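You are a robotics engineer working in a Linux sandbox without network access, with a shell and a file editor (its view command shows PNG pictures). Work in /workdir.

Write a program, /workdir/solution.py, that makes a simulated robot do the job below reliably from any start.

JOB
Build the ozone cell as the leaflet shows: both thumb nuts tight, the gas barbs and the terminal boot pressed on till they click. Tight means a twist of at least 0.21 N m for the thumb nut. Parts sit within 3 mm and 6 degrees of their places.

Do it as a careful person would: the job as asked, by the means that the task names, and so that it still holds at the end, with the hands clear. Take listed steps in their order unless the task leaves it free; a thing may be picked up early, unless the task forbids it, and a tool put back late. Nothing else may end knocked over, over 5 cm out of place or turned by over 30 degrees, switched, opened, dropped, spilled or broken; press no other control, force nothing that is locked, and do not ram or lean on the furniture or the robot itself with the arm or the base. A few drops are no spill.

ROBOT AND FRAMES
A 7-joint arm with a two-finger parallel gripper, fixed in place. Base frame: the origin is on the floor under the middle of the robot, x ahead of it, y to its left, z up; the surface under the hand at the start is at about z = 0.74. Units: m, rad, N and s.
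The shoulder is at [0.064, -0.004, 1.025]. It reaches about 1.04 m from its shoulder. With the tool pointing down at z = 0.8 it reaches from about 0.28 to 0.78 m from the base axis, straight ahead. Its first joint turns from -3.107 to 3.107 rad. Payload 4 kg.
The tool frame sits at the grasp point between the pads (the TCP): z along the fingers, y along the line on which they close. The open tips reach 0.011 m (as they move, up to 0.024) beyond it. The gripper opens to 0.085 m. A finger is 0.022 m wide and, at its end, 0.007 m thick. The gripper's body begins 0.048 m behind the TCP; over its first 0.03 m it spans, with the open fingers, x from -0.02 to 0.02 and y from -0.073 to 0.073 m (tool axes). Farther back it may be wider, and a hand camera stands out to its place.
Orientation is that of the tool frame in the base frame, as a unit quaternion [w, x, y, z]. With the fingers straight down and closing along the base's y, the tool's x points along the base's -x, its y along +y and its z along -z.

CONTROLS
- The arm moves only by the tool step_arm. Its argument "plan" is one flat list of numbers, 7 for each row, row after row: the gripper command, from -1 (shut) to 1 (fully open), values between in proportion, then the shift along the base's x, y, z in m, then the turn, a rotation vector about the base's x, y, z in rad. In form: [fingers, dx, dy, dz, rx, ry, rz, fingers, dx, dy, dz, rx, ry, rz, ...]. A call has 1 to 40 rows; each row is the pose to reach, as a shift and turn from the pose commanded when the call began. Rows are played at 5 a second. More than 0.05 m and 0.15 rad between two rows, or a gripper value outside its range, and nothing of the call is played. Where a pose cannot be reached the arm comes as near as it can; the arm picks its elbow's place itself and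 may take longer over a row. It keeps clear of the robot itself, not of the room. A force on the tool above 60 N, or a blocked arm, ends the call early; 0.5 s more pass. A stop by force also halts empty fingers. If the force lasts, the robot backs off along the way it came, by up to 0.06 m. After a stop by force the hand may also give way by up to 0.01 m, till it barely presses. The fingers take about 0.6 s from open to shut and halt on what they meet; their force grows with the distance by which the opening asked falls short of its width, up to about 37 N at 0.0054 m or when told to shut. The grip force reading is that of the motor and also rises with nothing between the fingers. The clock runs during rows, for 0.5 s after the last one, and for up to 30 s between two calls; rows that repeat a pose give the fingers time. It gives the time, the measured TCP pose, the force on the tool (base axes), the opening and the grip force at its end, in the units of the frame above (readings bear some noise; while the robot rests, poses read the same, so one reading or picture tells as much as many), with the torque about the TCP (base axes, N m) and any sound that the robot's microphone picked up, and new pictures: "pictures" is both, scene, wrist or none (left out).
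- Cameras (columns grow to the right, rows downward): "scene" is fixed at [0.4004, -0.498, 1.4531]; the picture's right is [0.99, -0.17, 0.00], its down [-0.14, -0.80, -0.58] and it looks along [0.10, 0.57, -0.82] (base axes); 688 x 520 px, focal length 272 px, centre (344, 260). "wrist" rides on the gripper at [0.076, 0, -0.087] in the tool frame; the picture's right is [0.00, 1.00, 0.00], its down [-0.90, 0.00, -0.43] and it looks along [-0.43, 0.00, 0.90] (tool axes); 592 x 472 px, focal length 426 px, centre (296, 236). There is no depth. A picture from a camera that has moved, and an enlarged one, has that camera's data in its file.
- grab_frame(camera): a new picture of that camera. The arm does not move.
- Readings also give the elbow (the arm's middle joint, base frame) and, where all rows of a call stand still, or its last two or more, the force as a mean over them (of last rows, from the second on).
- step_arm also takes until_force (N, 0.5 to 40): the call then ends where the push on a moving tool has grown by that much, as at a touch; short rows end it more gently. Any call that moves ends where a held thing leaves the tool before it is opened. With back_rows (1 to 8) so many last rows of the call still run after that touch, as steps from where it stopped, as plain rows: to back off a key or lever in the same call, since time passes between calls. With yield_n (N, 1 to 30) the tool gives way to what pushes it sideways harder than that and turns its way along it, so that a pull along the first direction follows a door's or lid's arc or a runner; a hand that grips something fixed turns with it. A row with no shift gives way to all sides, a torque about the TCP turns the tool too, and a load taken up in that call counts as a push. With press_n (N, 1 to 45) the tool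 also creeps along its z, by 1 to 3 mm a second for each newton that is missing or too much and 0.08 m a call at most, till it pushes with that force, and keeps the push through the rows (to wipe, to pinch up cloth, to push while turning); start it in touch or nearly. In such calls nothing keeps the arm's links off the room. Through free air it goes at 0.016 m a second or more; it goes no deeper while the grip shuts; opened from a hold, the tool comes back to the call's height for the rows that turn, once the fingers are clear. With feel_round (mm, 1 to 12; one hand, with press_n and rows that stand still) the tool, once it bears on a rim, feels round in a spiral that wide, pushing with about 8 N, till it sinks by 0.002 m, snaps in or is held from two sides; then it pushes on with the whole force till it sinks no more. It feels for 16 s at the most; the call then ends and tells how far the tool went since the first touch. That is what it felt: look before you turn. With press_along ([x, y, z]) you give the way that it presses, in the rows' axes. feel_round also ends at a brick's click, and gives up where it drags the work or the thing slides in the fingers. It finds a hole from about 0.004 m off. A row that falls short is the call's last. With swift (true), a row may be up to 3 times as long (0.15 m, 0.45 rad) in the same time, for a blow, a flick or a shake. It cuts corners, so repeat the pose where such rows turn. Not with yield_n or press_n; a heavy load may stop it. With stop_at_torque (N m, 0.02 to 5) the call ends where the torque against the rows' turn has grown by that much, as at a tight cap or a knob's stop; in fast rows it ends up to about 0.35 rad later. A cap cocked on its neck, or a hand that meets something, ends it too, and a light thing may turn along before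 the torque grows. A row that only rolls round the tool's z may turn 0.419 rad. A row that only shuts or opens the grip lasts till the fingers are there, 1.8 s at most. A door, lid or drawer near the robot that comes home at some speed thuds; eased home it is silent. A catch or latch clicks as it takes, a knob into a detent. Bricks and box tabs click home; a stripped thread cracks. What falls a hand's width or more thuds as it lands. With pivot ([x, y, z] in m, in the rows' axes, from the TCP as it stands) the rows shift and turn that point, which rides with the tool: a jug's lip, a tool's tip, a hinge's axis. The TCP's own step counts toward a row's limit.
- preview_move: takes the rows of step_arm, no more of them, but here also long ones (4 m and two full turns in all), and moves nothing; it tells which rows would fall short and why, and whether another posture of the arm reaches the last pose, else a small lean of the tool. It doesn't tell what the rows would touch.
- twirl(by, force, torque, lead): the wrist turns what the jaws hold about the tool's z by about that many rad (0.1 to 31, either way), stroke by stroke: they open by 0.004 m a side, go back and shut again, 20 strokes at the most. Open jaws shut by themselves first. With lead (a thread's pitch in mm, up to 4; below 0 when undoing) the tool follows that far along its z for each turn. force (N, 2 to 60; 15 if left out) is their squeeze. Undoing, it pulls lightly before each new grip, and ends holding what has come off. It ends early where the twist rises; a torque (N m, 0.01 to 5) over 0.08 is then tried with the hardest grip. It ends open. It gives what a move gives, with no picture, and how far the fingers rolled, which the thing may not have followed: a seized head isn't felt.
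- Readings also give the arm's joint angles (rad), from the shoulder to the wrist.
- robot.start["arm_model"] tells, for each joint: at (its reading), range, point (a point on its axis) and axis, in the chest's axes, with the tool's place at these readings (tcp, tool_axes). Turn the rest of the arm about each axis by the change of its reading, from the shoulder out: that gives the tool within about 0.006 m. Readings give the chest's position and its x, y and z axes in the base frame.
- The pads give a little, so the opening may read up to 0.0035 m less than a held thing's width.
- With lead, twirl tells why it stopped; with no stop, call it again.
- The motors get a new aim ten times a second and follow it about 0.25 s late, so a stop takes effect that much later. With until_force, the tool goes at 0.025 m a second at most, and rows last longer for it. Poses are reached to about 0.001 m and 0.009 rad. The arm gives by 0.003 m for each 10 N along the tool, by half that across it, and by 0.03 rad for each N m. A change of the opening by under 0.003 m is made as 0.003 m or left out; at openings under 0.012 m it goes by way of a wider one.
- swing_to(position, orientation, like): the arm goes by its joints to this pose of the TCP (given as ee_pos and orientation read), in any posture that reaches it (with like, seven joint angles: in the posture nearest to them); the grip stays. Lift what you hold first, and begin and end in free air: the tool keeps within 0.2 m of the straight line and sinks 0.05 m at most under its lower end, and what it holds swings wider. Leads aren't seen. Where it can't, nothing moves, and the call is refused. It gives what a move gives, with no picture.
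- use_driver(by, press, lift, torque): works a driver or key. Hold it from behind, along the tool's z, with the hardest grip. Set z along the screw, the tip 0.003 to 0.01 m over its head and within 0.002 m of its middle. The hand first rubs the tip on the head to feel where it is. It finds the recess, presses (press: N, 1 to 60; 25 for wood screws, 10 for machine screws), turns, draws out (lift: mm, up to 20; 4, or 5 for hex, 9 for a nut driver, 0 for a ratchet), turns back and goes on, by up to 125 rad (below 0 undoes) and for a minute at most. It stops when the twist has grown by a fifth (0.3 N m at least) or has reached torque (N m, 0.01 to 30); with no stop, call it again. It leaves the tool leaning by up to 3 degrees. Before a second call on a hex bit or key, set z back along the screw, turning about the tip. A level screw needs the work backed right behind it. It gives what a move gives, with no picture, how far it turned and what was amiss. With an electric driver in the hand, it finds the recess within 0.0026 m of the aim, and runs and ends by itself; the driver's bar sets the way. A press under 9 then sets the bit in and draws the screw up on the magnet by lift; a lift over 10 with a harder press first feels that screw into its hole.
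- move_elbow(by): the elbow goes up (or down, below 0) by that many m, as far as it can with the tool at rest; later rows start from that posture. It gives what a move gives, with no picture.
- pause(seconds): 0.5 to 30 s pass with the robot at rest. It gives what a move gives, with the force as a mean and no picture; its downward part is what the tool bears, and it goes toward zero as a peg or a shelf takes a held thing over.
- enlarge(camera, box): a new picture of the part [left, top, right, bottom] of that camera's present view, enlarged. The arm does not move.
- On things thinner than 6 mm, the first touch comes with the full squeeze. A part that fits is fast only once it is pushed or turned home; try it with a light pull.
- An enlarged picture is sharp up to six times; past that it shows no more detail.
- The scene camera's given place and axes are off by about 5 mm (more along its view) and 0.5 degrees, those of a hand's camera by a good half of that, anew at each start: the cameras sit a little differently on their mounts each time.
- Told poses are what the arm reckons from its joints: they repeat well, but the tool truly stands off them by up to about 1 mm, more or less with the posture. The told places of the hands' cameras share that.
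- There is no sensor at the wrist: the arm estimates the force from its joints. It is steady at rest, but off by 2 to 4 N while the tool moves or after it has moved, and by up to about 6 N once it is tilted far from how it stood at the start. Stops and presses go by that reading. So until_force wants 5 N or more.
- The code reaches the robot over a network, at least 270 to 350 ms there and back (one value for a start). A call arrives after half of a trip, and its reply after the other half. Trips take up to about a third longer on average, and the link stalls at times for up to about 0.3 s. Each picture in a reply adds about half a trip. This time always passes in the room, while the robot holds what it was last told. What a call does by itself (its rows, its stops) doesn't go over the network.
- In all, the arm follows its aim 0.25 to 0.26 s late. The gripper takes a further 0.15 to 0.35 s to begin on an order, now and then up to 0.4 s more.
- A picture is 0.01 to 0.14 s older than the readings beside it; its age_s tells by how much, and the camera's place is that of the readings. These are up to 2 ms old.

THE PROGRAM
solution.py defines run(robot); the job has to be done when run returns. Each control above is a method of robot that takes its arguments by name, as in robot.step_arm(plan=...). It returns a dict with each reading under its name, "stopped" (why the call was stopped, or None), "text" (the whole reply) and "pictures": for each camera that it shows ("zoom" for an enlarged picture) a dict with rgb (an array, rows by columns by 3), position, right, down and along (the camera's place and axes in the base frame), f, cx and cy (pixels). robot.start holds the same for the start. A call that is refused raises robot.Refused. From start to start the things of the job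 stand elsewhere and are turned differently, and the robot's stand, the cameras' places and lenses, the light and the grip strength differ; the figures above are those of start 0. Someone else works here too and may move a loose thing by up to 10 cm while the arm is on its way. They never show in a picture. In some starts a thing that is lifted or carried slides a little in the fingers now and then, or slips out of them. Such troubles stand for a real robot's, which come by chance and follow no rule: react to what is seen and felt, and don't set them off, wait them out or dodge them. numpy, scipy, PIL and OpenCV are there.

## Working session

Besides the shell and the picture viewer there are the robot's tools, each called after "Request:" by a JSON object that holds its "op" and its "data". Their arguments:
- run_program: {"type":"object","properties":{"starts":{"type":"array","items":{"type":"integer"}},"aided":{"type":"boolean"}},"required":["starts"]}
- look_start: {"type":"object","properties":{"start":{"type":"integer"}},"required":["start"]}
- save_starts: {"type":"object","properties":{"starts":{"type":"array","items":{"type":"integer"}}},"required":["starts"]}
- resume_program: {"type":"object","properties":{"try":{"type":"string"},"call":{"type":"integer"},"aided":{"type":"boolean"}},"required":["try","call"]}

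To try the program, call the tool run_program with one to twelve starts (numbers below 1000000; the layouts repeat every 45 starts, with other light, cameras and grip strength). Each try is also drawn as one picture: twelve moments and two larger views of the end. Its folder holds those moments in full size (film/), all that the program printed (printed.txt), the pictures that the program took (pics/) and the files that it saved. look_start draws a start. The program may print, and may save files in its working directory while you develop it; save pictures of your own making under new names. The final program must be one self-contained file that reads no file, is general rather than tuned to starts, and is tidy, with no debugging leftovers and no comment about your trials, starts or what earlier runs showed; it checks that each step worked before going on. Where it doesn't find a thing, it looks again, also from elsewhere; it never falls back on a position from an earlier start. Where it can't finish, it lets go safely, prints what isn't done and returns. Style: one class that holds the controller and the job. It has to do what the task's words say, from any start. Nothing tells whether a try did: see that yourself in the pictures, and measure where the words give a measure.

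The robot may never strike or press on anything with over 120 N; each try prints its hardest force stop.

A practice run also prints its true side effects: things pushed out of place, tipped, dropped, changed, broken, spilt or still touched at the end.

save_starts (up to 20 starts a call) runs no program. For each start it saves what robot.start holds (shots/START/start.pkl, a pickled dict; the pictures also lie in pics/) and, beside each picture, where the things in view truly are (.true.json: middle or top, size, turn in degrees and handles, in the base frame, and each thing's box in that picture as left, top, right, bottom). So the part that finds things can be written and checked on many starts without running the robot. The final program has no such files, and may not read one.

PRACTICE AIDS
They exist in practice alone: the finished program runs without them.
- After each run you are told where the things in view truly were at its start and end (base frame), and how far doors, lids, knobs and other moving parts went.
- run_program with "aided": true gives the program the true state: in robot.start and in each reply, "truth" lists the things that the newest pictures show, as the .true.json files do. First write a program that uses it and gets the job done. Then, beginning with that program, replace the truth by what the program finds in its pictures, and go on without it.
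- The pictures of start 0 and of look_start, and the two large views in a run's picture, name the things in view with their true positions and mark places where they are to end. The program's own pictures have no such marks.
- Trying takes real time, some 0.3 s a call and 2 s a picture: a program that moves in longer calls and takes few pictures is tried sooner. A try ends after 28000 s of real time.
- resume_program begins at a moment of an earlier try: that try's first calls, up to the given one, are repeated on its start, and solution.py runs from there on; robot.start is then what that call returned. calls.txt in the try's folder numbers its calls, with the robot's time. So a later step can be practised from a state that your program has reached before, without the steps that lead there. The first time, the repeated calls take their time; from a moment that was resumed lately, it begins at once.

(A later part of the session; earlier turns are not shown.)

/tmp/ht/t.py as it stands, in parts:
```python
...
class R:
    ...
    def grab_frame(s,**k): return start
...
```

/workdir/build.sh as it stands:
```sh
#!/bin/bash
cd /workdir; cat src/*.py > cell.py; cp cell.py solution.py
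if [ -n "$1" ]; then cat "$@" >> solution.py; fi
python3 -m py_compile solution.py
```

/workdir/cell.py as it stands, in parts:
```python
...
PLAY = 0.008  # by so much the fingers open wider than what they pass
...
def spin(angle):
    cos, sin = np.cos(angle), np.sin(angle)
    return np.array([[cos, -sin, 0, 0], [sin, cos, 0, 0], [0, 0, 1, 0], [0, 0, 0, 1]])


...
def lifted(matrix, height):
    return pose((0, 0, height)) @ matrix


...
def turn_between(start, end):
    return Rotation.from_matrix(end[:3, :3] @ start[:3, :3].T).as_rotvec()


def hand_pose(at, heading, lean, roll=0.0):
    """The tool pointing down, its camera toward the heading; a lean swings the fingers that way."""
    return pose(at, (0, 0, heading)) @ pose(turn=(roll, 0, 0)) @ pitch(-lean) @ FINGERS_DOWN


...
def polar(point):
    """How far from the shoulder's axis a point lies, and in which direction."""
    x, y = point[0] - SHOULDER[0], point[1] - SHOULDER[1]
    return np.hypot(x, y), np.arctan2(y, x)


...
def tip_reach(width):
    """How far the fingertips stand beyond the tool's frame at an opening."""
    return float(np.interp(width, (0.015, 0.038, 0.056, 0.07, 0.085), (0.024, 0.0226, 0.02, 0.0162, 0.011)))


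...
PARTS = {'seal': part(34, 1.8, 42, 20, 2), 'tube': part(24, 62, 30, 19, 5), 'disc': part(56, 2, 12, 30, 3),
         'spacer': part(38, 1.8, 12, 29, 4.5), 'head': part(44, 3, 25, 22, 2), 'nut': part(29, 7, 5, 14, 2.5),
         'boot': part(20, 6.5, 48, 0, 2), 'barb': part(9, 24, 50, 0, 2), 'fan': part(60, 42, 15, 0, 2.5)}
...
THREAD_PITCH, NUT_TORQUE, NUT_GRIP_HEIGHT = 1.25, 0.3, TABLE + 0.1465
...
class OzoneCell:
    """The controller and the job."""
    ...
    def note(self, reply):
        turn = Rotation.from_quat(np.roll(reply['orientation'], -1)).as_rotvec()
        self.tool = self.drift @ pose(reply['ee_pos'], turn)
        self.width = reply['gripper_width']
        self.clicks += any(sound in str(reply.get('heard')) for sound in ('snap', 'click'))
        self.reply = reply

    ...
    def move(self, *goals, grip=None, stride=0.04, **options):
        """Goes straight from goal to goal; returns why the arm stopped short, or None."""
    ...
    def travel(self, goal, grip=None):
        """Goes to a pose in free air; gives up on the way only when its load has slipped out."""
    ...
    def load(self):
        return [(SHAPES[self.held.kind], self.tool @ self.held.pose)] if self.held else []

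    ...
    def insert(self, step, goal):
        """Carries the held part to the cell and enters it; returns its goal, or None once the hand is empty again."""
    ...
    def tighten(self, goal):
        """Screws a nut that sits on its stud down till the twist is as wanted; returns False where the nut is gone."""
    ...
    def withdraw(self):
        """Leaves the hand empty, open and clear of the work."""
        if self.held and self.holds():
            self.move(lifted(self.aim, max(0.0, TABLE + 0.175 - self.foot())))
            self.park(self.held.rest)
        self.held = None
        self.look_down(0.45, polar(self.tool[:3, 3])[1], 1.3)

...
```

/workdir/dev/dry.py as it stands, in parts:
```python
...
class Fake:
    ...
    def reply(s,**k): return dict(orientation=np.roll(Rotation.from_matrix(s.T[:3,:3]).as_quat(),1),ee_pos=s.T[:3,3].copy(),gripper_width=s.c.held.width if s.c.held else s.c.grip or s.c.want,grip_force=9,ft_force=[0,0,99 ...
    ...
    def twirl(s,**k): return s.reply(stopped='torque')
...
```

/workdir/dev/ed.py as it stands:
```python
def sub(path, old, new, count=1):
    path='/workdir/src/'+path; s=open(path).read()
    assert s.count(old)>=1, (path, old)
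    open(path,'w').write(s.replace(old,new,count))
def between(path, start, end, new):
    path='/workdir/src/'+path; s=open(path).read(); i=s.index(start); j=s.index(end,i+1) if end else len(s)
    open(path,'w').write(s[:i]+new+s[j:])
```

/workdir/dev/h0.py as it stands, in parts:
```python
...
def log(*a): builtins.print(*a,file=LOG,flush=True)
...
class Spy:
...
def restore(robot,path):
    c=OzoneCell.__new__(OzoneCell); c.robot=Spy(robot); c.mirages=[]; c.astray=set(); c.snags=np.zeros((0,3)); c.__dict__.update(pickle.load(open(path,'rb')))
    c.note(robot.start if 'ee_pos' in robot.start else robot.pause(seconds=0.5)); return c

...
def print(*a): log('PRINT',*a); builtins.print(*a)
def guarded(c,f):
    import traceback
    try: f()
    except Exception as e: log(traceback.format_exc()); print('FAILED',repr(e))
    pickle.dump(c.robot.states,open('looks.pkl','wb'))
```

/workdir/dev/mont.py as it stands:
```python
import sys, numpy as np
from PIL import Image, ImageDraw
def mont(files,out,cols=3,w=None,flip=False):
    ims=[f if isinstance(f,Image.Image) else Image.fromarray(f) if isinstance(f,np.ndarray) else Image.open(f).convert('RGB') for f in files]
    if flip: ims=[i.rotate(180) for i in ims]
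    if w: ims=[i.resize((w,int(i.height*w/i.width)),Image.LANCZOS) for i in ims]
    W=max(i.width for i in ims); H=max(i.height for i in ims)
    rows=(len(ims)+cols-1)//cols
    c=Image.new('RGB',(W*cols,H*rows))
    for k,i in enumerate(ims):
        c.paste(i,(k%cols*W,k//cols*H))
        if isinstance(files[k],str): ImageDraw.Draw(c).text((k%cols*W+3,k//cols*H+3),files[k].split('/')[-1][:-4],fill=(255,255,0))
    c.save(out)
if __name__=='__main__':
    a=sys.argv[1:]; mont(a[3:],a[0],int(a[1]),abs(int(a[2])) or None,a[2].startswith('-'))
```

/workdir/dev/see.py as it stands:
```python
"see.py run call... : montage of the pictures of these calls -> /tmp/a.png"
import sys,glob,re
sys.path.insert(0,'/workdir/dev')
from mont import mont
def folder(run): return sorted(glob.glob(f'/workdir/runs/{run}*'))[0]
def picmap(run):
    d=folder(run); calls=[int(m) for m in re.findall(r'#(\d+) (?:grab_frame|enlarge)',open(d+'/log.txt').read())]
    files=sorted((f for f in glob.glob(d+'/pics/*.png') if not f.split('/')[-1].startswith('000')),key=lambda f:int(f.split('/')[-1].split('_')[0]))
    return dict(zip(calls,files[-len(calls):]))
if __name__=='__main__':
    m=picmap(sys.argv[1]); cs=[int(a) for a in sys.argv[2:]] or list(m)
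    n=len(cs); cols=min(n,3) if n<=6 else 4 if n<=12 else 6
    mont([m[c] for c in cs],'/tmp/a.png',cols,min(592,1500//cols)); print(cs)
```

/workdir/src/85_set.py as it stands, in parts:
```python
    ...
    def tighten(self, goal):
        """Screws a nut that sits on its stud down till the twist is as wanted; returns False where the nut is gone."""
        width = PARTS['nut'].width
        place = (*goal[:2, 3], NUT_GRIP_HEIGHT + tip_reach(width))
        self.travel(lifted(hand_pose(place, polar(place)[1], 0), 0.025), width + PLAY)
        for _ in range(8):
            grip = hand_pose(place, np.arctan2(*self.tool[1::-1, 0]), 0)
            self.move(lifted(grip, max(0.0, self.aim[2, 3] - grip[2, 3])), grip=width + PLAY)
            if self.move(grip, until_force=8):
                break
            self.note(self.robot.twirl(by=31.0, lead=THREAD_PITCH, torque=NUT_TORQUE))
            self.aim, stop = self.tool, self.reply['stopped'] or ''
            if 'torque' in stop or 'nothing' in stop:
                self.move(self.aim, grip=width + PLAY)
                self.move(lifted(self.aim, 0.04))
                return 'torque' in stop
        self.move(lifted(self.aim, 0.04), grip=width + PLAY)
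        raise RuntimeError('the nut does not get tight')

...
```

View /workdir/runs/029_start46/film.png

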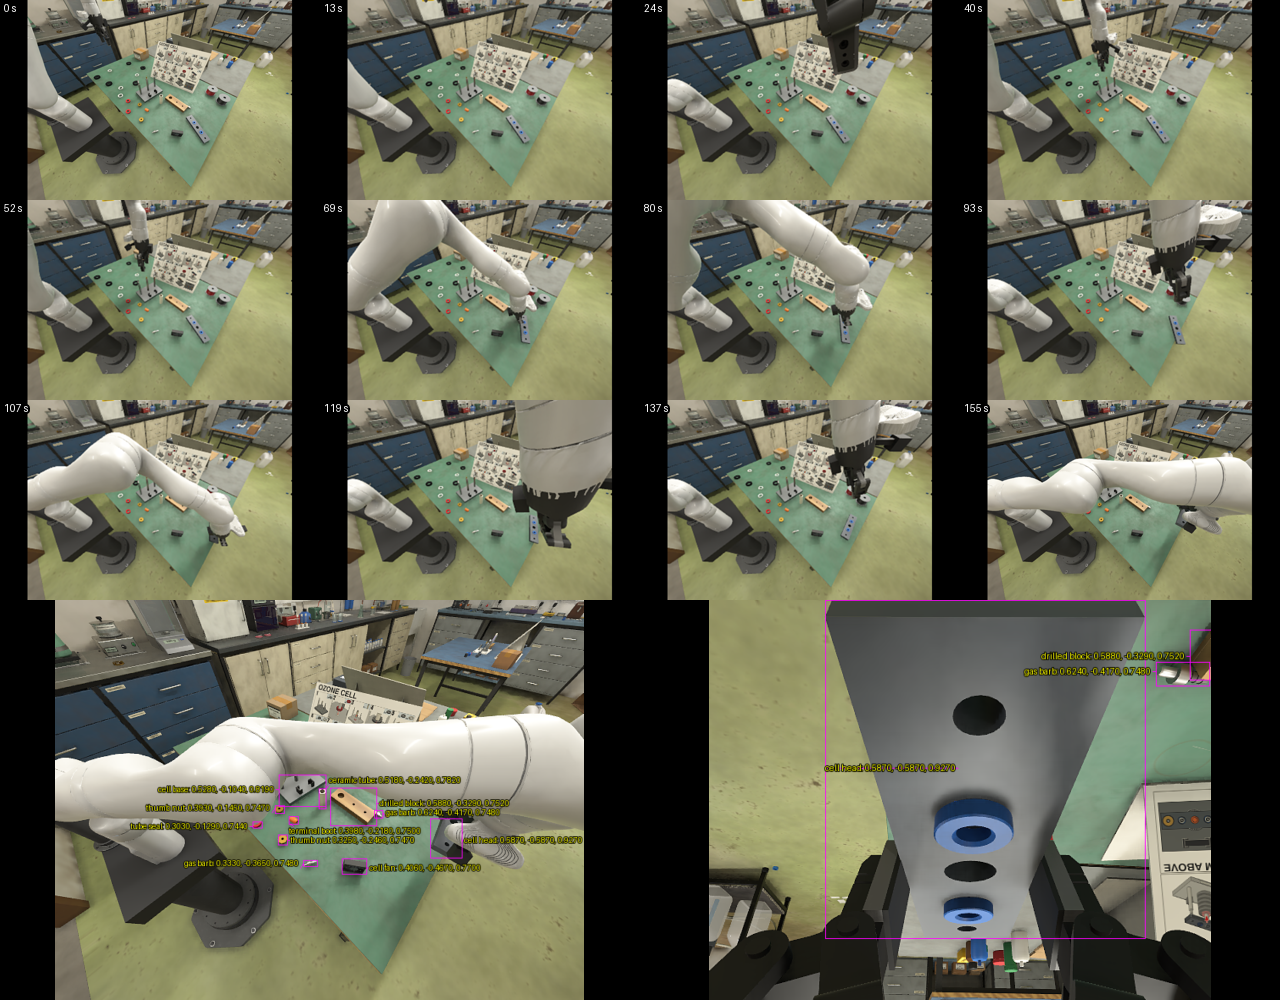

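```bash
cd /workdir; grep '== saved step15' runs/02[68]_*/log.txt; grep twirl runs/026_start4/log.txt runs/028_start19/log.txt | cut -c1-330; grep -c . runs/026_start4/calls.txt; tail -1 runs/026_start4/calls.txt
```

```text
runs/026_start10/log.txt:== saved step15 at call 368
runs/026_start12/log.txt:== saved step15 at call 383
runs/026_start4/log.txt:== saved step15 at call 365
runs/026_start5/log.txt:== saved step15 at call 378
runs/026_start6/log.txt:== saved step15 at call 366
runs/026_start7/log.txt:== saved step15 at call 383
runs/026_start9/log.txt:== saved step15 at call 370
runs/028_start13/log.txt:== saved step15 at call 493
runs/028_start14/log.txt:== saved step15 at call 436
runs/028_start17/log.txt:== saved step15 at call 530
runs/028_start19/log.txt:== saved step15 at call 500
runs/028_start46/log.txt:== saved step15 at call 547
runs/028_start55/log.txt:== saved step15 at call 534
runs/026_start4/log.txt:   #314 twirl  {'by': 31.0, 'lead': 1.25, 'torque': 0.3} t 621.0 [620.2 -32.3 908.1] F [-2. -1.  0.] w 0.0449 0.1  {'fingers rolled': 15.882, 'strokes': 6} 
runs/026_start4/log.txt:   #317 twirl  {'by': 31.0, 'lead': 1.25, 'torque': 0.3} t 695.5 [619.6 -32.1 906.7] F [-0. -1.  1.] w 0.0449 0.1  {'fingers rolled': 15.708, 'strokes': 6} 
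runs/026_start4/log.txt:   #320 twirl  {'by': 31.0, 'lead': 1.25, 'torque': 0.3} t 739.8 [620.1 -32.  909.3] F [-0. -0.  0.] w 0.0445 0.0 the twist at the wrist rose to the torque asked for {'fingers rolled': 6.109, 'strokes': 4} 
runs/026_start4/log.txt:   #344 twirl  {'by': 31.0, 'lead': 1.25, 'torque': 0.3} t 845.3 [ 619.4 -168.   907.5] F [-1.  1.  1.] w 0.0445 0.0  {'fingers rolled': 15.708, 'strokes': 6} 
runs/026_start4/log.txt:   #347 twirl  {'by': 31.0, 'lead': 1.25, 'torque': 0.3} t 920.7 [ 618.7 -167.8  907.7] F [-0. -1.  0.] w 0.0445 0.1  {'fingers rolled': 15.708, 'strokes': 6} 
runs/026_start4/log.txt:   #350 twirl  {'by': 31.0, 'lead': 1.25, 'torque': 0.3} t 972.2 [ 618.6 -167.9  907.6] F [-1. -0.  2.] w 0.0445 0.0 the twist at the wrist rose to the torque asked for {'fingers rolled': 6.301, 'strokes': 5} 
runs/028_start19/log.txt:   #421 twirl  {'by': 31.0, 'lead': 1.25, 'torque': 0.3} t 874.5 [517.7   2.1 906.7] F [-1.  1.  1.] w 0.0439 0.0  {'fingers rolled': 16.232, 'strokes': 6} 
runs/028_start19/log.txt:   #424 twirl  {'by': 31.0, 'lead': 1.25, 'torque': 0.3} t 950.0 [518.    2.  907.7] F [-1.  1.  1.] w 0.0439 0.0  {'fingers rolled': 15.708, 'strokes': 6} 
runs/028_start19/log.txt:   #427 twirl  {'by': 31.0, 'lead': 1.25, 'torque': 0.3} t 992.4 [516.8   1.7 908.9] F [ 1.  2. -1.] w 0.0439 0.0 the twist at the wrist rose to the torque asked for {'fingers rolled': 5.603, 'strokes': 4} 
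runs/028_start19/log.txt:   #489 twirl  {'by': 31.0, 'lead': 1.25, 'torque': 0.3} t 1186.4 [620.1 -87.6 906.9] F [ 0. -0. -0.] w 0.0445 0.1  {'fingers rolled': 15.882, 'strokes': 6} 
runs/028_start19/log.txt:   #492 twirl  {'by': 31.0, 'lead': 1.25, 'torque': 0.3} t 1261.9 [620.  -87.7 906.4] F [-2. -0. -0.] w 0.0449 0.2  {'fingers rolled': 15.708, 'strokes': 6} 
runs/028_start19/log.txt:   #495 twirl  {'by': 31.0, 'lead': 1.25, 'torque': 0.3} t 1306.2 [619.3 -87.6 909.5] F [-1.  1.  1.] w 0.0452 0.0 the twist at the wrist rose to the torque asked for {'fingers rolled': 5.969, 'strokes': 4} 
471
471 1188.1 s grab_frame
```

```bash
cd /workdir; cat > dev/t4.py <<'E'
def run(robot):
    c=restore(robot,'/workdir/runs/026_start4/state_step15.pkl') if False else OzoneCell.__new__(OzoneCell)
    c.robot=Spy(robot); c.__dict__.update(pickle.load(open('/workdir/dev/s15.pkl','rb'))); c.note(robot.start if 'ee_pos' in robot.start else robot.pause(seconds=0.5))
    def job():
        for nut in [b for b in c.built if b.kind=='nut']:
            goal=c.cell@nut.place; width=PARTS['nut'].width
            place=(*goal[:2,3],NUT_GRIP_HEIGHT+tip_reach(width)); grip=hand_pose(place,polar(place)[1],0)
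            c.travel(lifted(grip,0.025),width+PLAY); c.move(grip,until_force=8); c.move(grip,grip,grip=0); c.move(grip,grip)
            log('M0',c.reply['moment'])
            for a in np.arange(0.02,0.2,0.02):
                c.move(grip@spin(a),grip@spin(a)); log('M',round(a,2),c.reply['moment'],turn_between(grip,c.tool))
                if abs(c.reply['moment'][2])>0.4: break
            c.move(c.tool,grip=width+PLAY); c.move(lifted(c.aim,0.04))
            c.tighten(goal)
        c.withdraw()
    guarded(c,job)
E
python3 - <<'E'
import sys; sys.path.insert(0,'/workdir/dev')
from off import *
s=pickle.load(open('/workdir/runs/026_start4/state_step15.pkl','rb')); print(list(s), s['clutter'].shape)
s['clutter']=np.pad(s['clutter'],((90-len(s['clutter']),0),(0,0))); s['inland']=np.ones_like(s['clutter']); s.update(mirages=[],astray=set(),snags=np.zeros((0,3)))
pickle.dump(s,open('/workdir/dev/s15.pkl','wb')); print([(t.kind,t.rest) for t in s['things']])
E
./build.sh dev/h0.py dev/t4.py
```

```text
['drift', 'on_hand', 'mount', 'aim', 'grip', 'things', 'built', 'cell', 'held', 'clutter', 'bare', 'clicks'] (80, 174)
[('boot', 'lying'), ('tube', 'lying'), ('block', 'upright'), ('barb', 'lying'), ('fan', 'upright'), ('barb', 'lying')]
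```

Request:
{"op": "resume_program", "data": {"try": "026_start4", "call": 365, "aided": true}}

```text
start 4: the program ran to its end; ended at 1078 s after 46 calls; force stops 0; side effects: none; picture: runs/030_start4/film.png
truly, at the start (base frame, m): cell base middle [0.635, -0.1, 0.819], turned -90.0 degrees; tube seal middle [0.751, -0.024, 0.744], turned -41.0 degrees; tube seal middle [0.745, -0.163, 0.744], turned 13.0 degrees; ceramic tube middle [0.88, -0.272, 0.782], turned 59.0 degrees; cooling disc middle [0.468, 0.025, 0.745], turned 131.0 degrees; cell spacer middle [0.526, -0.068, 0.744], turned -124.0 degrees; cooling disc middle [0.553, 0.235, 0.745], turned 162.0 degrees; cell spacer middle [0.666, 0.042, 0.744], turned -149.0 degrees; cooling disc middle [0.432, 0.182, 0.745], turned 24.0 degrees; cell spacer middle [0.43, -0.224, 0.744], turned 22.0 degrees; cooling disc middle [0.661, 0.124, 0.745], turned 37.0 degrees; cell spacer middle [0.743, 0.098, 0.744], turned -18.0 degrees; cooling disc middle [0.692, 0.307, 0.745], turned -106.0 degrees; cell head middle [0.545, -0.344, 0.75], turned -77.0 degrees; cell fan middle [0.446, -0.41, 0.77], turned -80.0 degrees; thumb nut middle [0.421, -0.061, 0.747], turned -67.0 degrees
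truly, at the end (base frame, m): cell base middle [0.635, -0.1, 0.819], turned -90.0 degrees; cooling disc middle [0.62, -0.101, 0.774], turned 109.0 degrees; cooling disc middle [0.62, -0.101, 0.792], turned 170.0 degrees; cooling disc middle [0.62, -0.101, 0.827], turned 21.0 degrees; cooling disc middle [0.62, -0.101, 0.809], turned 41.0 degrees; cooling disc middle [0.619, -0.101, 0.845], turned -106.0 degrees; cell head middle [0.62, -0.099, 0.872], turned -90.0 degrees; cell fan middle [0.446, -0.41, 0.77], turned -80.0 degrees; thumb nut middle [0.619, -0.168, 0.884], turned -99.0 degrees; gas barb middle [0.441, -0.312, 0.748], turned -79.0 degrees; thumb nut middle [0.62, -0.032, 0.884], turned 36.0 degrees; gas barb middle [0.507, -0.182, 0.748], turned 111.0 degrees; terminal boot middle [0.546, -0.568, 0.75], turned 59.0 degrees
```

```bash
cd /workdir; grep '^M\|twirl\|tighten' runs/030_start4/log.txt | cut -c1-230
```

```text
M0 [-0.07, -0.07, -0.15]
M 0.02 [-0.09, -0.2, -0.15] [ 0.   -0.   -0.02]
M 0.04 [-0.13, -0.07, -0.05] [ 0.   -0.   -0.04]
M 0.06 [-0.17, 0.08, -0.02] [ 0.   -0.   -0.06]
M 0.08 [-0.29, -0.18, 0.14] [ 0.   -0.   -0.07]
M 0.1 [-0.32, 0.0, 0.16] [ 0.   -0.   -0.09]
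M 0.12 [-0.15, -0.14, 0.07] [ 0.   -0.   -0.11]
M 0.14 [0.18, -0.21, 0.04] [ 0.   -0.   -0.13]
M 0.16 [-0.15, -0.07, 0.04] [ 0.   -0.   -0.15]
M 0.18 [0.1, -0.18, 0.2] [ 0.   -0.   -0.17]
   #20 twirl  {'by': 31.0, 'lead': 1.25, 'torque': 0.3} t 1030.8 [619.5 -32.1 909.5] F [0. 2. 2.] w 0.0439 0.0 the twist at the wrist rose to the torque asked for {'fingers rolled': 0.017, 'strokes': 2} 
tighten (T[619.3 -33.2 877. ]) -> True 0.0s
M0 [0.04, -0.05, -0.26]
M 0.02 [-0.24, 0.09, -0.19] [ 0.    0.   -0.02]
M 0.04 [-0.21, -0.01, -0.22] [ 0.    0.   -0.04]
M 0.06 [-0.34, 0.02, -0.15] [-0.   -0.   -0.06]
M 0.08 [-0.06, 0.2, 0.02] [-0.   -0.   -0.08]
M 0.1 [-0.31, 0.37, 0.09] [-0.   -0.   -0.09]
M 0.12 [-0.2, 0.18, 0.16] [-0.   -0.   -0.12]
M 0.14 [-0.12, 0.29, 0.2] [-0.   -0.   -0.13]
M 0.16 [-0.23, -0.08, 0.16] [ 0.   -0.   -0.15]
M 0.18 [-0.05, 0.15, 0.31] [-0.   -0.   -0.17]
   #41 twirl  {'by': 31.0, 'lead': 1.25, 'torque': 0.3} t 1070.2 [ 620.  -168.4  909.5] F [ 0. -0.  2.] w 0.0439 0.0 the twist at the wrist rose to the torque asked for {'fingers rolled': 0.035, 'strokes': 2} 
tighten (T[ 619.2 -169.2  877.3]) -> True 0.0s
```

```bash
cd /workdir; cat > dev/t4.py <<'E'
def run(robot):
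    c=OzoneCell.__new__(OzoneCell)
    c.robot=Spy(robot); c.__dict__.update(pickle.load(open('/workdir/dev/s15.pkl','rb'))); c.note(robot.start if 'ee_pos' in robot.start else robot.pause(seconds=0.5))
    def truth(tag):
        r=c.robot.grab_frame(camera='wrist')
        log('TR',tag,[(t['name'],t['centre'],t['yaw'],{k:v for k,v in t.items() if k not in('name','centre','yaw','box','size','tilt','foot_top_z','handles','top','axes')}) for t in r['truth'] if t['name'] in('thumb nut','cell base')])
    def job():
        for nut in [b for b in c.built if b.kind=='nut']:
            goal=c.cell@nut.place; width=PARTS['nut'].width
            place=(*goal[:2,3],NUT_GRIP_HEIGHT+tip_reach(width)); grip=hand_pose(place,polar(place)[1],0)
            c.travel(lifted(grip,0.025),width+PLAY); c.move(grip,until_force=8); truth('start')
            for tq in (0.15,0.21,0.25,0.3,0.35,0.4,0.5,0.6):
                c.note(c.robot.twirl(by=0.6,lead=1.25,torque=tq)); c.aim=c.tool; truth(tq)
            c.move(c.tool,grip=width+PLAY); c.move(lifted(c.aim,0.04))
        c.withdraw()
    guarded(c,job)
E
./build.sh dev/h0.py dev/t4.py
```

```text
(no output)
```

Request:
{"op": "resume_program", "data": {"try": "026_start4", "call": 365, "aided": true}}

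```text
start 4: the program ran to its end; ended at 1181 s after 46 calls; force stops 0; side effects: none; picture: runs/031_start4/film.png
truly, at the start (base frame, m): cell base middle [0.635, -0.1, 0.819], turned -90.0 degrees; tube seal middle [0.751, -0.024, 0.744], turned -41.0 degrees; tube seal middle [0.745, -0.163, 0.744], turned 13.0 degrees; ceramic tube middle [0.88, -0.272, 0.782], turned 59.0 degrees; cooling disc middle [0.468, 0.025, 0.745], turned 131.0 degrees; cell spacer middle [0.526, -0.068, 0.744], turned -124.0 degrees; cooling disc middle [0.553, 0.235, 0.745], turned 162.0 degrees; cell spacer middle [0.666, 0.042, 0.744], turned -149.0 degrees; cooling disc middle [0.432, 0.182, 0.745], turned 24.0 degrees; cell spacer middle [0.43, -0.224, 0.744], turned 22.0 degrees; cooling disc middle [0.661, 0.124, 0.745], turned 37.0 degrees; cell spacer middle [0.743, 0.098, 0.744], turned -18.0 degrees; cooling disc middle [0.692, 0.307, 0.745], turned -106.0 degrees; cell head middle [0.545, -0.344, 0.75], turned -77.0 degrees; cell fan middle [0.446, -0.41, 0.77], turned -80.0 degrees; thumb nut middle [0.421, -0.061, 0.747], turned -67.0 degrees
truly, at the end (base frame, m): cell base middle [0.635, -0.1, 0.819], turned -90.0 degrees; cooling disc middle [0.62, -0.101, 0.774], turned 109.0 degrees; cooling disc middle [0.62, -0.101, 0.792], turned 170.0 degrees; cooling disc middle [0.62, -0.101, 0.827], turned 21.0 degrees; cooling disc middle [0.62, -0.101, 0.809], turned 41.0 degrees; cooling disc middle [0.619, -0.101, 0.845], turned -106.0 degrees; cell head middle [0.62, -0.099, 0.872], turned -90.0 degrees; cell fan middle [0.446, -0.41, 0.77], turned -80.0 degrees; thumb nut middle [0.619, -0.168, 0.884], turned -100.0 degrees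; gas barb middle [0.441, -0.312, 0.748], turned -79.0 degrees; thumb nut middle [0.62, -0.032, 0.884], turned 34.0 degrees; gas barb middle [0.507, -0.182, 0.748], turned 111.0 degrees; terminal boot middle [0.546, -0.568, 0.75], turned 59.0 degrees
```

```bash
cd /workdir; grep '^TR\|twirl\|Error' runs/031_start4/log.txt | cut -c1-260
```

```text
TR start [('cell base', [0.635, -0.1, 0.819], -90.0, {}), ('thumb nut', [0.619, -0.168, 0.884], -99.0, {}), ('thumb nut', [0.62, -0.032, 0.884], 36.0, {})]
   #5 twirl  {'by': 0.6, 'lead': 1.25, 'torque': 0.15} t 1009.8 [619.2 -32.2 908.9] F [-2. -1.  2.] w 0.0439 0.1 the twist at the wrist rose to the torque asked for {'fingers rolled': 0.017, 'strokes': 2} 
TR 0.15 [('cell base', [0.635, -0.1, 0.819], -90.0, {}), ('thumb nut', [0.619, -0.168, 0.884], -99.0, {}), ('thumb nut', [0.62, -0.032, 0.884], 37.0, {})]
   #7 twirl  {'by': 0.6, 'lead': 1.25, 'torque': 0.21} t 1022.0 [619.  -31.9 909.4] F [1. 1. 2.] w 0.0439 0.0 the twist at the wrist rose to the torque asked for {'fingers rolled': 0.0, 'strokes': 2} 
TR 0.21 [('cell base', [0.635, -0.1, 0.819], -90.0, {}), ('thumb nut', [0.619, -0.168, 0.884], -99.0, {}), ('thumb nut', [0.62, -0.032, 0.884], 36.0, {})]
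   #9 twirl  {'by': 0.6, 'lead': 1.25, 'torque': 0.25} t 1034.6 [619.  -31.9 909.5] F [0. 1. 3.] w 0.0445 0.1 the twist at the wrist rose to the torque asked for {'fingers rolled': 0.017, 'strokes': 2} 
TR 0.25 [('cell base', [0.635, -0.1, 0.819], -90.0, {}), ('thumb nut', [0.619, -0.168, 0.884], -99.0, {}), ('thumb nut', [0.62, -0.032, 0.884], 36.0, {})]
   #11 twirl  {'by': 0.6, 'lead': 1.25, 'torque': 0.3} t 1042.1 [619.3 -31.6 909.6] F [ 1. -2.  3.] w 0.0445 0.1  {'fingers rolled': 0.593, 'strokes': 1} 
TR 0.3 [('cell base', [0.635, -0.1, 0.819], -90.0, {}), ('thumb nut', [0.619, -0.168, 0.884], -99.0, {}), ('thumb nut', [0.62, -0.032, 0.884], 35.0, {})]
   #13 twirl  {'by': 0.6, 'lead': 1.25, 'torque': 0.35} t 1054.6 [619.3 -31.5 909.8] F [ 1. -3.  3.] w 0.0445 0.0 the twist at the wrist rose to the torque asked for {'fingers rolled': 0.0, 'strokes': 2} 
TR 0.35 [('cell base', [0.635, -0.1, 0.819], -90.0, {}), ('thumb nut', [0.619, -0.168, 0.884], -99.0, {}), ('thumb nut', [0.62, -0.032, 0.884], 35.0, {})]
   #15 twirl  {'by': 0.6, 'lead': 1.25, 'torque': 0.4} t 1061.2 [619.1 -31.5 909.5] F [-0. -1.  2.] w 0.0449 0.1  {'fingers rolled': 0.593, 'strokes': 1} 
TR 0.4 [('cell base', [0.635, -0.1, 0.819], -90.0, {}), ('thumb nut', [0.619, -0.168, 0.884], -99.0, {}), ('thumb nut', [0.62, -0.032, 0.884], 35.0, {})]
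   #17 twirl  {'by': 0.6, 'lead': 1.25, 'torque': 0.5} t 1068.4 [619.2 -31.8 909.3] F [ 0. -0.  3.] w 0.0449 0.1  {'fingers rolled': 0.593, 'strokes': 1} 
TR 0.5 [('cell base', [0.635, -0.1, 0.819], -90.0, {}), ('thumb nut', [0.619, -0.168, 0.884], -99.0, {}), ('thumb nut', [0.62, -0.032, 0.884], 35.0, {})]
   #19 twirl  {'by': 0.6, 'lead': 1.25, 'torque': 0.6} t 1075.6 [619.8 -31.6 909.4] F [-1. -1.  1.] w 0.0449 0.1  {'fingers rolled': 0.593, 'strokes': 1} 
TR 0.6 [('cell base', [0.635, -0.1, 0.819], -90.0, {}), ('thumb nut', [0.619, -0.168, 0.884], -99.0, {}), ('thumb nut', [0.62, -0.032, 0.884], 34.0, {})]
TR start [('cell base', [0.635, -0.1, 0.819], -90.0, {}), ('thumb nut', [0.619, -0.168, 0.884], -99.0, {}), ('thumb nut', [0.62, -0.032, 0.884], 34.0, {})]
   #26 twirl  {'by': 0.6, 'lead': 1.25, 'torque': 0.15} t 1100.9 [ 619.5 -168.4  909.9] F [-1. -1.  1.] w 0.0439 0.0 the twist at the wrist rose to the torque asked for {'fingers rolled': 0.017, 'strokes': 2} 
TR 0.15 [('cell base', [0.635, -0.1, 0.819], -90.0, {}), ('thumb nut', [0.619, -0.168, 0.884], -98.0, {}), ('thumb nut', [0.62, -0.032, 0.884], 34.0, {})]
   #28 twirl  {'by': 0.6, 'lead': 1.25, 'torque': 0.21} t 1113.8 [ 619.6 -168.5  910.1] F [-1. -1.  2.] w 0.0439 0.1 the twist at the wrist rose to the torque asked for {'fingers rolled': 0.017, 'strokes': 2} 
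TR 0.21 [('cell base', [0.635, -0.1, 0.819], -90.0, {}), ('thumb nut', [0.619, -0.168, 0.884], -99.0, {}), ('thumb nut', [0.62, -0.032, 0.884], 34.0, {})]
   #30 twirl  {'by': 0.6, 'lead': 1.25, 'torque': 0.25} t 1126.3 [ 619.7 -168.5  910.2] F [1. 0. 0.] w 0.0439 0.1 the twist at the wrist rose to the torque asked for {'fingers rolled': 0.017, 'strokes': 2} 
TR 0.25 [('cell base', [0.635, -0.1, 0.819], -90.0, {}), ('thumb nut', [0.619, -0.168, 0.884], -99.0, {}), ('thumb nut', [0.62, -0.032, 0.884], 34.0, {})]
   #32 twirl  {'by': 0.6, 'lead': 1.25, 'torque': 0.3} t 1138.8 [ 619.8 -168.5  910.3] F [ 0. -2.  2.] w 0.0439 0.1 the twist at the wrist rose to the torque asked for {'fingers rolled': 0.0, 'strokes': 2} 
TR 0.3 [('cell base', [0.635, -0.1, 0.819], -90.0, {}), ('thumb nut', [0.619, -0.168, 0.884], -99.0, {}), ('thumb nut', [0.62, -0.032, 0.884], 34.0, {})]
   #34 twirl  {'by': 0.6, 'lead': 1.25, 'torque': 0.35} t 1146.0 [ 619.4 -168.3  910.3] F [ 1. -1.  1.] w 0.0436 0.1  {'fingers rolled': 0.593, 'strokes': 1} 
TR 0.35 [('cell base', [0.635, -0.1, 0.819], -90.0, {}), ('thumb nut', [0.619, -0.168, 0.884], -99.0, {}), ('thumb nut', [0.62, -0.032, 0.884], 34.0, {})]
   #36 twirl  {'by': 0.6, 'lead': 1.25, 'torque': 0.4} t 1153.2 [ 619.3 -168.1  910.1] F [-1. -0.  2.] w 0.0449 0.1  {'fingers rolled': 0.593, 'strokes': 1} 
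TR 0.4 [('cell base', [0.635, -0.1, 0.819], -90.0, {}), ('thumb nut', [0.619, -0.168, 0.884], -100.0, {}), ('thumb nut', [0.62, -0.032, 0.884], 34.0, {})]
   #38 twirl  {'by': 0.6, 'lead': 1.25, 'torque': 0.5} t 1160.6 [ 618.9 -168.3  909.8] F [-1. -1.  0.] w 0.0449 0.1  {'fingers rolled': 0.593, 'strokes': 1} 
TR 0.5 [('cell base', [0.635, -0.1, 0.819], -90.0, {}), ('thumb nut', [0.619, -0.168, 0.884], -100.0, {}), ('thumb nut', [0.62, -0.032, 0.884], 34.0, {})]
   #40 twirl  {'by': 0.6, 'lead': 1.25, 'torque': 0.6} t 1167.8 [ 619.  -168.1  910.1] F [-0.  0.  2.] w 0.0449 0.2  {'fingers rolled': 0.593, 'strokes': 1} 
TR 0.6 [('cell base', [0.635, -0.1, 0.819], -90.0, {}), ('thumb nut', [0.619, -0.168, 0.884], -100.0, {}), ('thumb nut', [0.62, -0.032, 0.884], 34.0, {})]
```

```bash
cd /workdir
python3 - <<'E'
import sys; sys.path.insert(0,'/workdir/dev')
from ed import *
sub('85_set.py',"""        for _ in range(8):
            grip = hand_pose(""","""        for squeeze in (15, 15, 15, 25, 25, 25, 30, 30):
            grip = hand_pose(""")
sub('85_set.py',"twirl(by=31.0, lead","twirl(by=31.0, force=squeeze, lead")
E
./build.sh; awk 'length>120{print FILENAME":"FNR": "length}' src/*.py; python3 -m pyflakes solution.py 2>&1 | head; python3 - <<'E'
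import re
s=open('/workdir/solution.py').read()
for n in sorted(set(re.findall(r'def (\w+)',s))|set(re.findall(r'^([A-Z_]+)\b',s,re.M))):
    if len(re.findall(r'\b'+n+r'\b',s))<2: print('unused',n)
E
```

```text
src/40_find.py:12: 126
src/40_find.py:31: 122
src/40_find.py:144: 127
src/40_find.py:156: 125
src/50_arm.py:107: 121
src/60_world.py:76: 123
src/70_plan.py:9: 121
src/70_plan.py:29: 121
src/70_plan.py:66: 122
src/70_plan.py:93: 127
src/85_set.py:44: 121
src/85_set.py:131: 121
python3.13: No module named pyflakes
unused __init__
unused run
```

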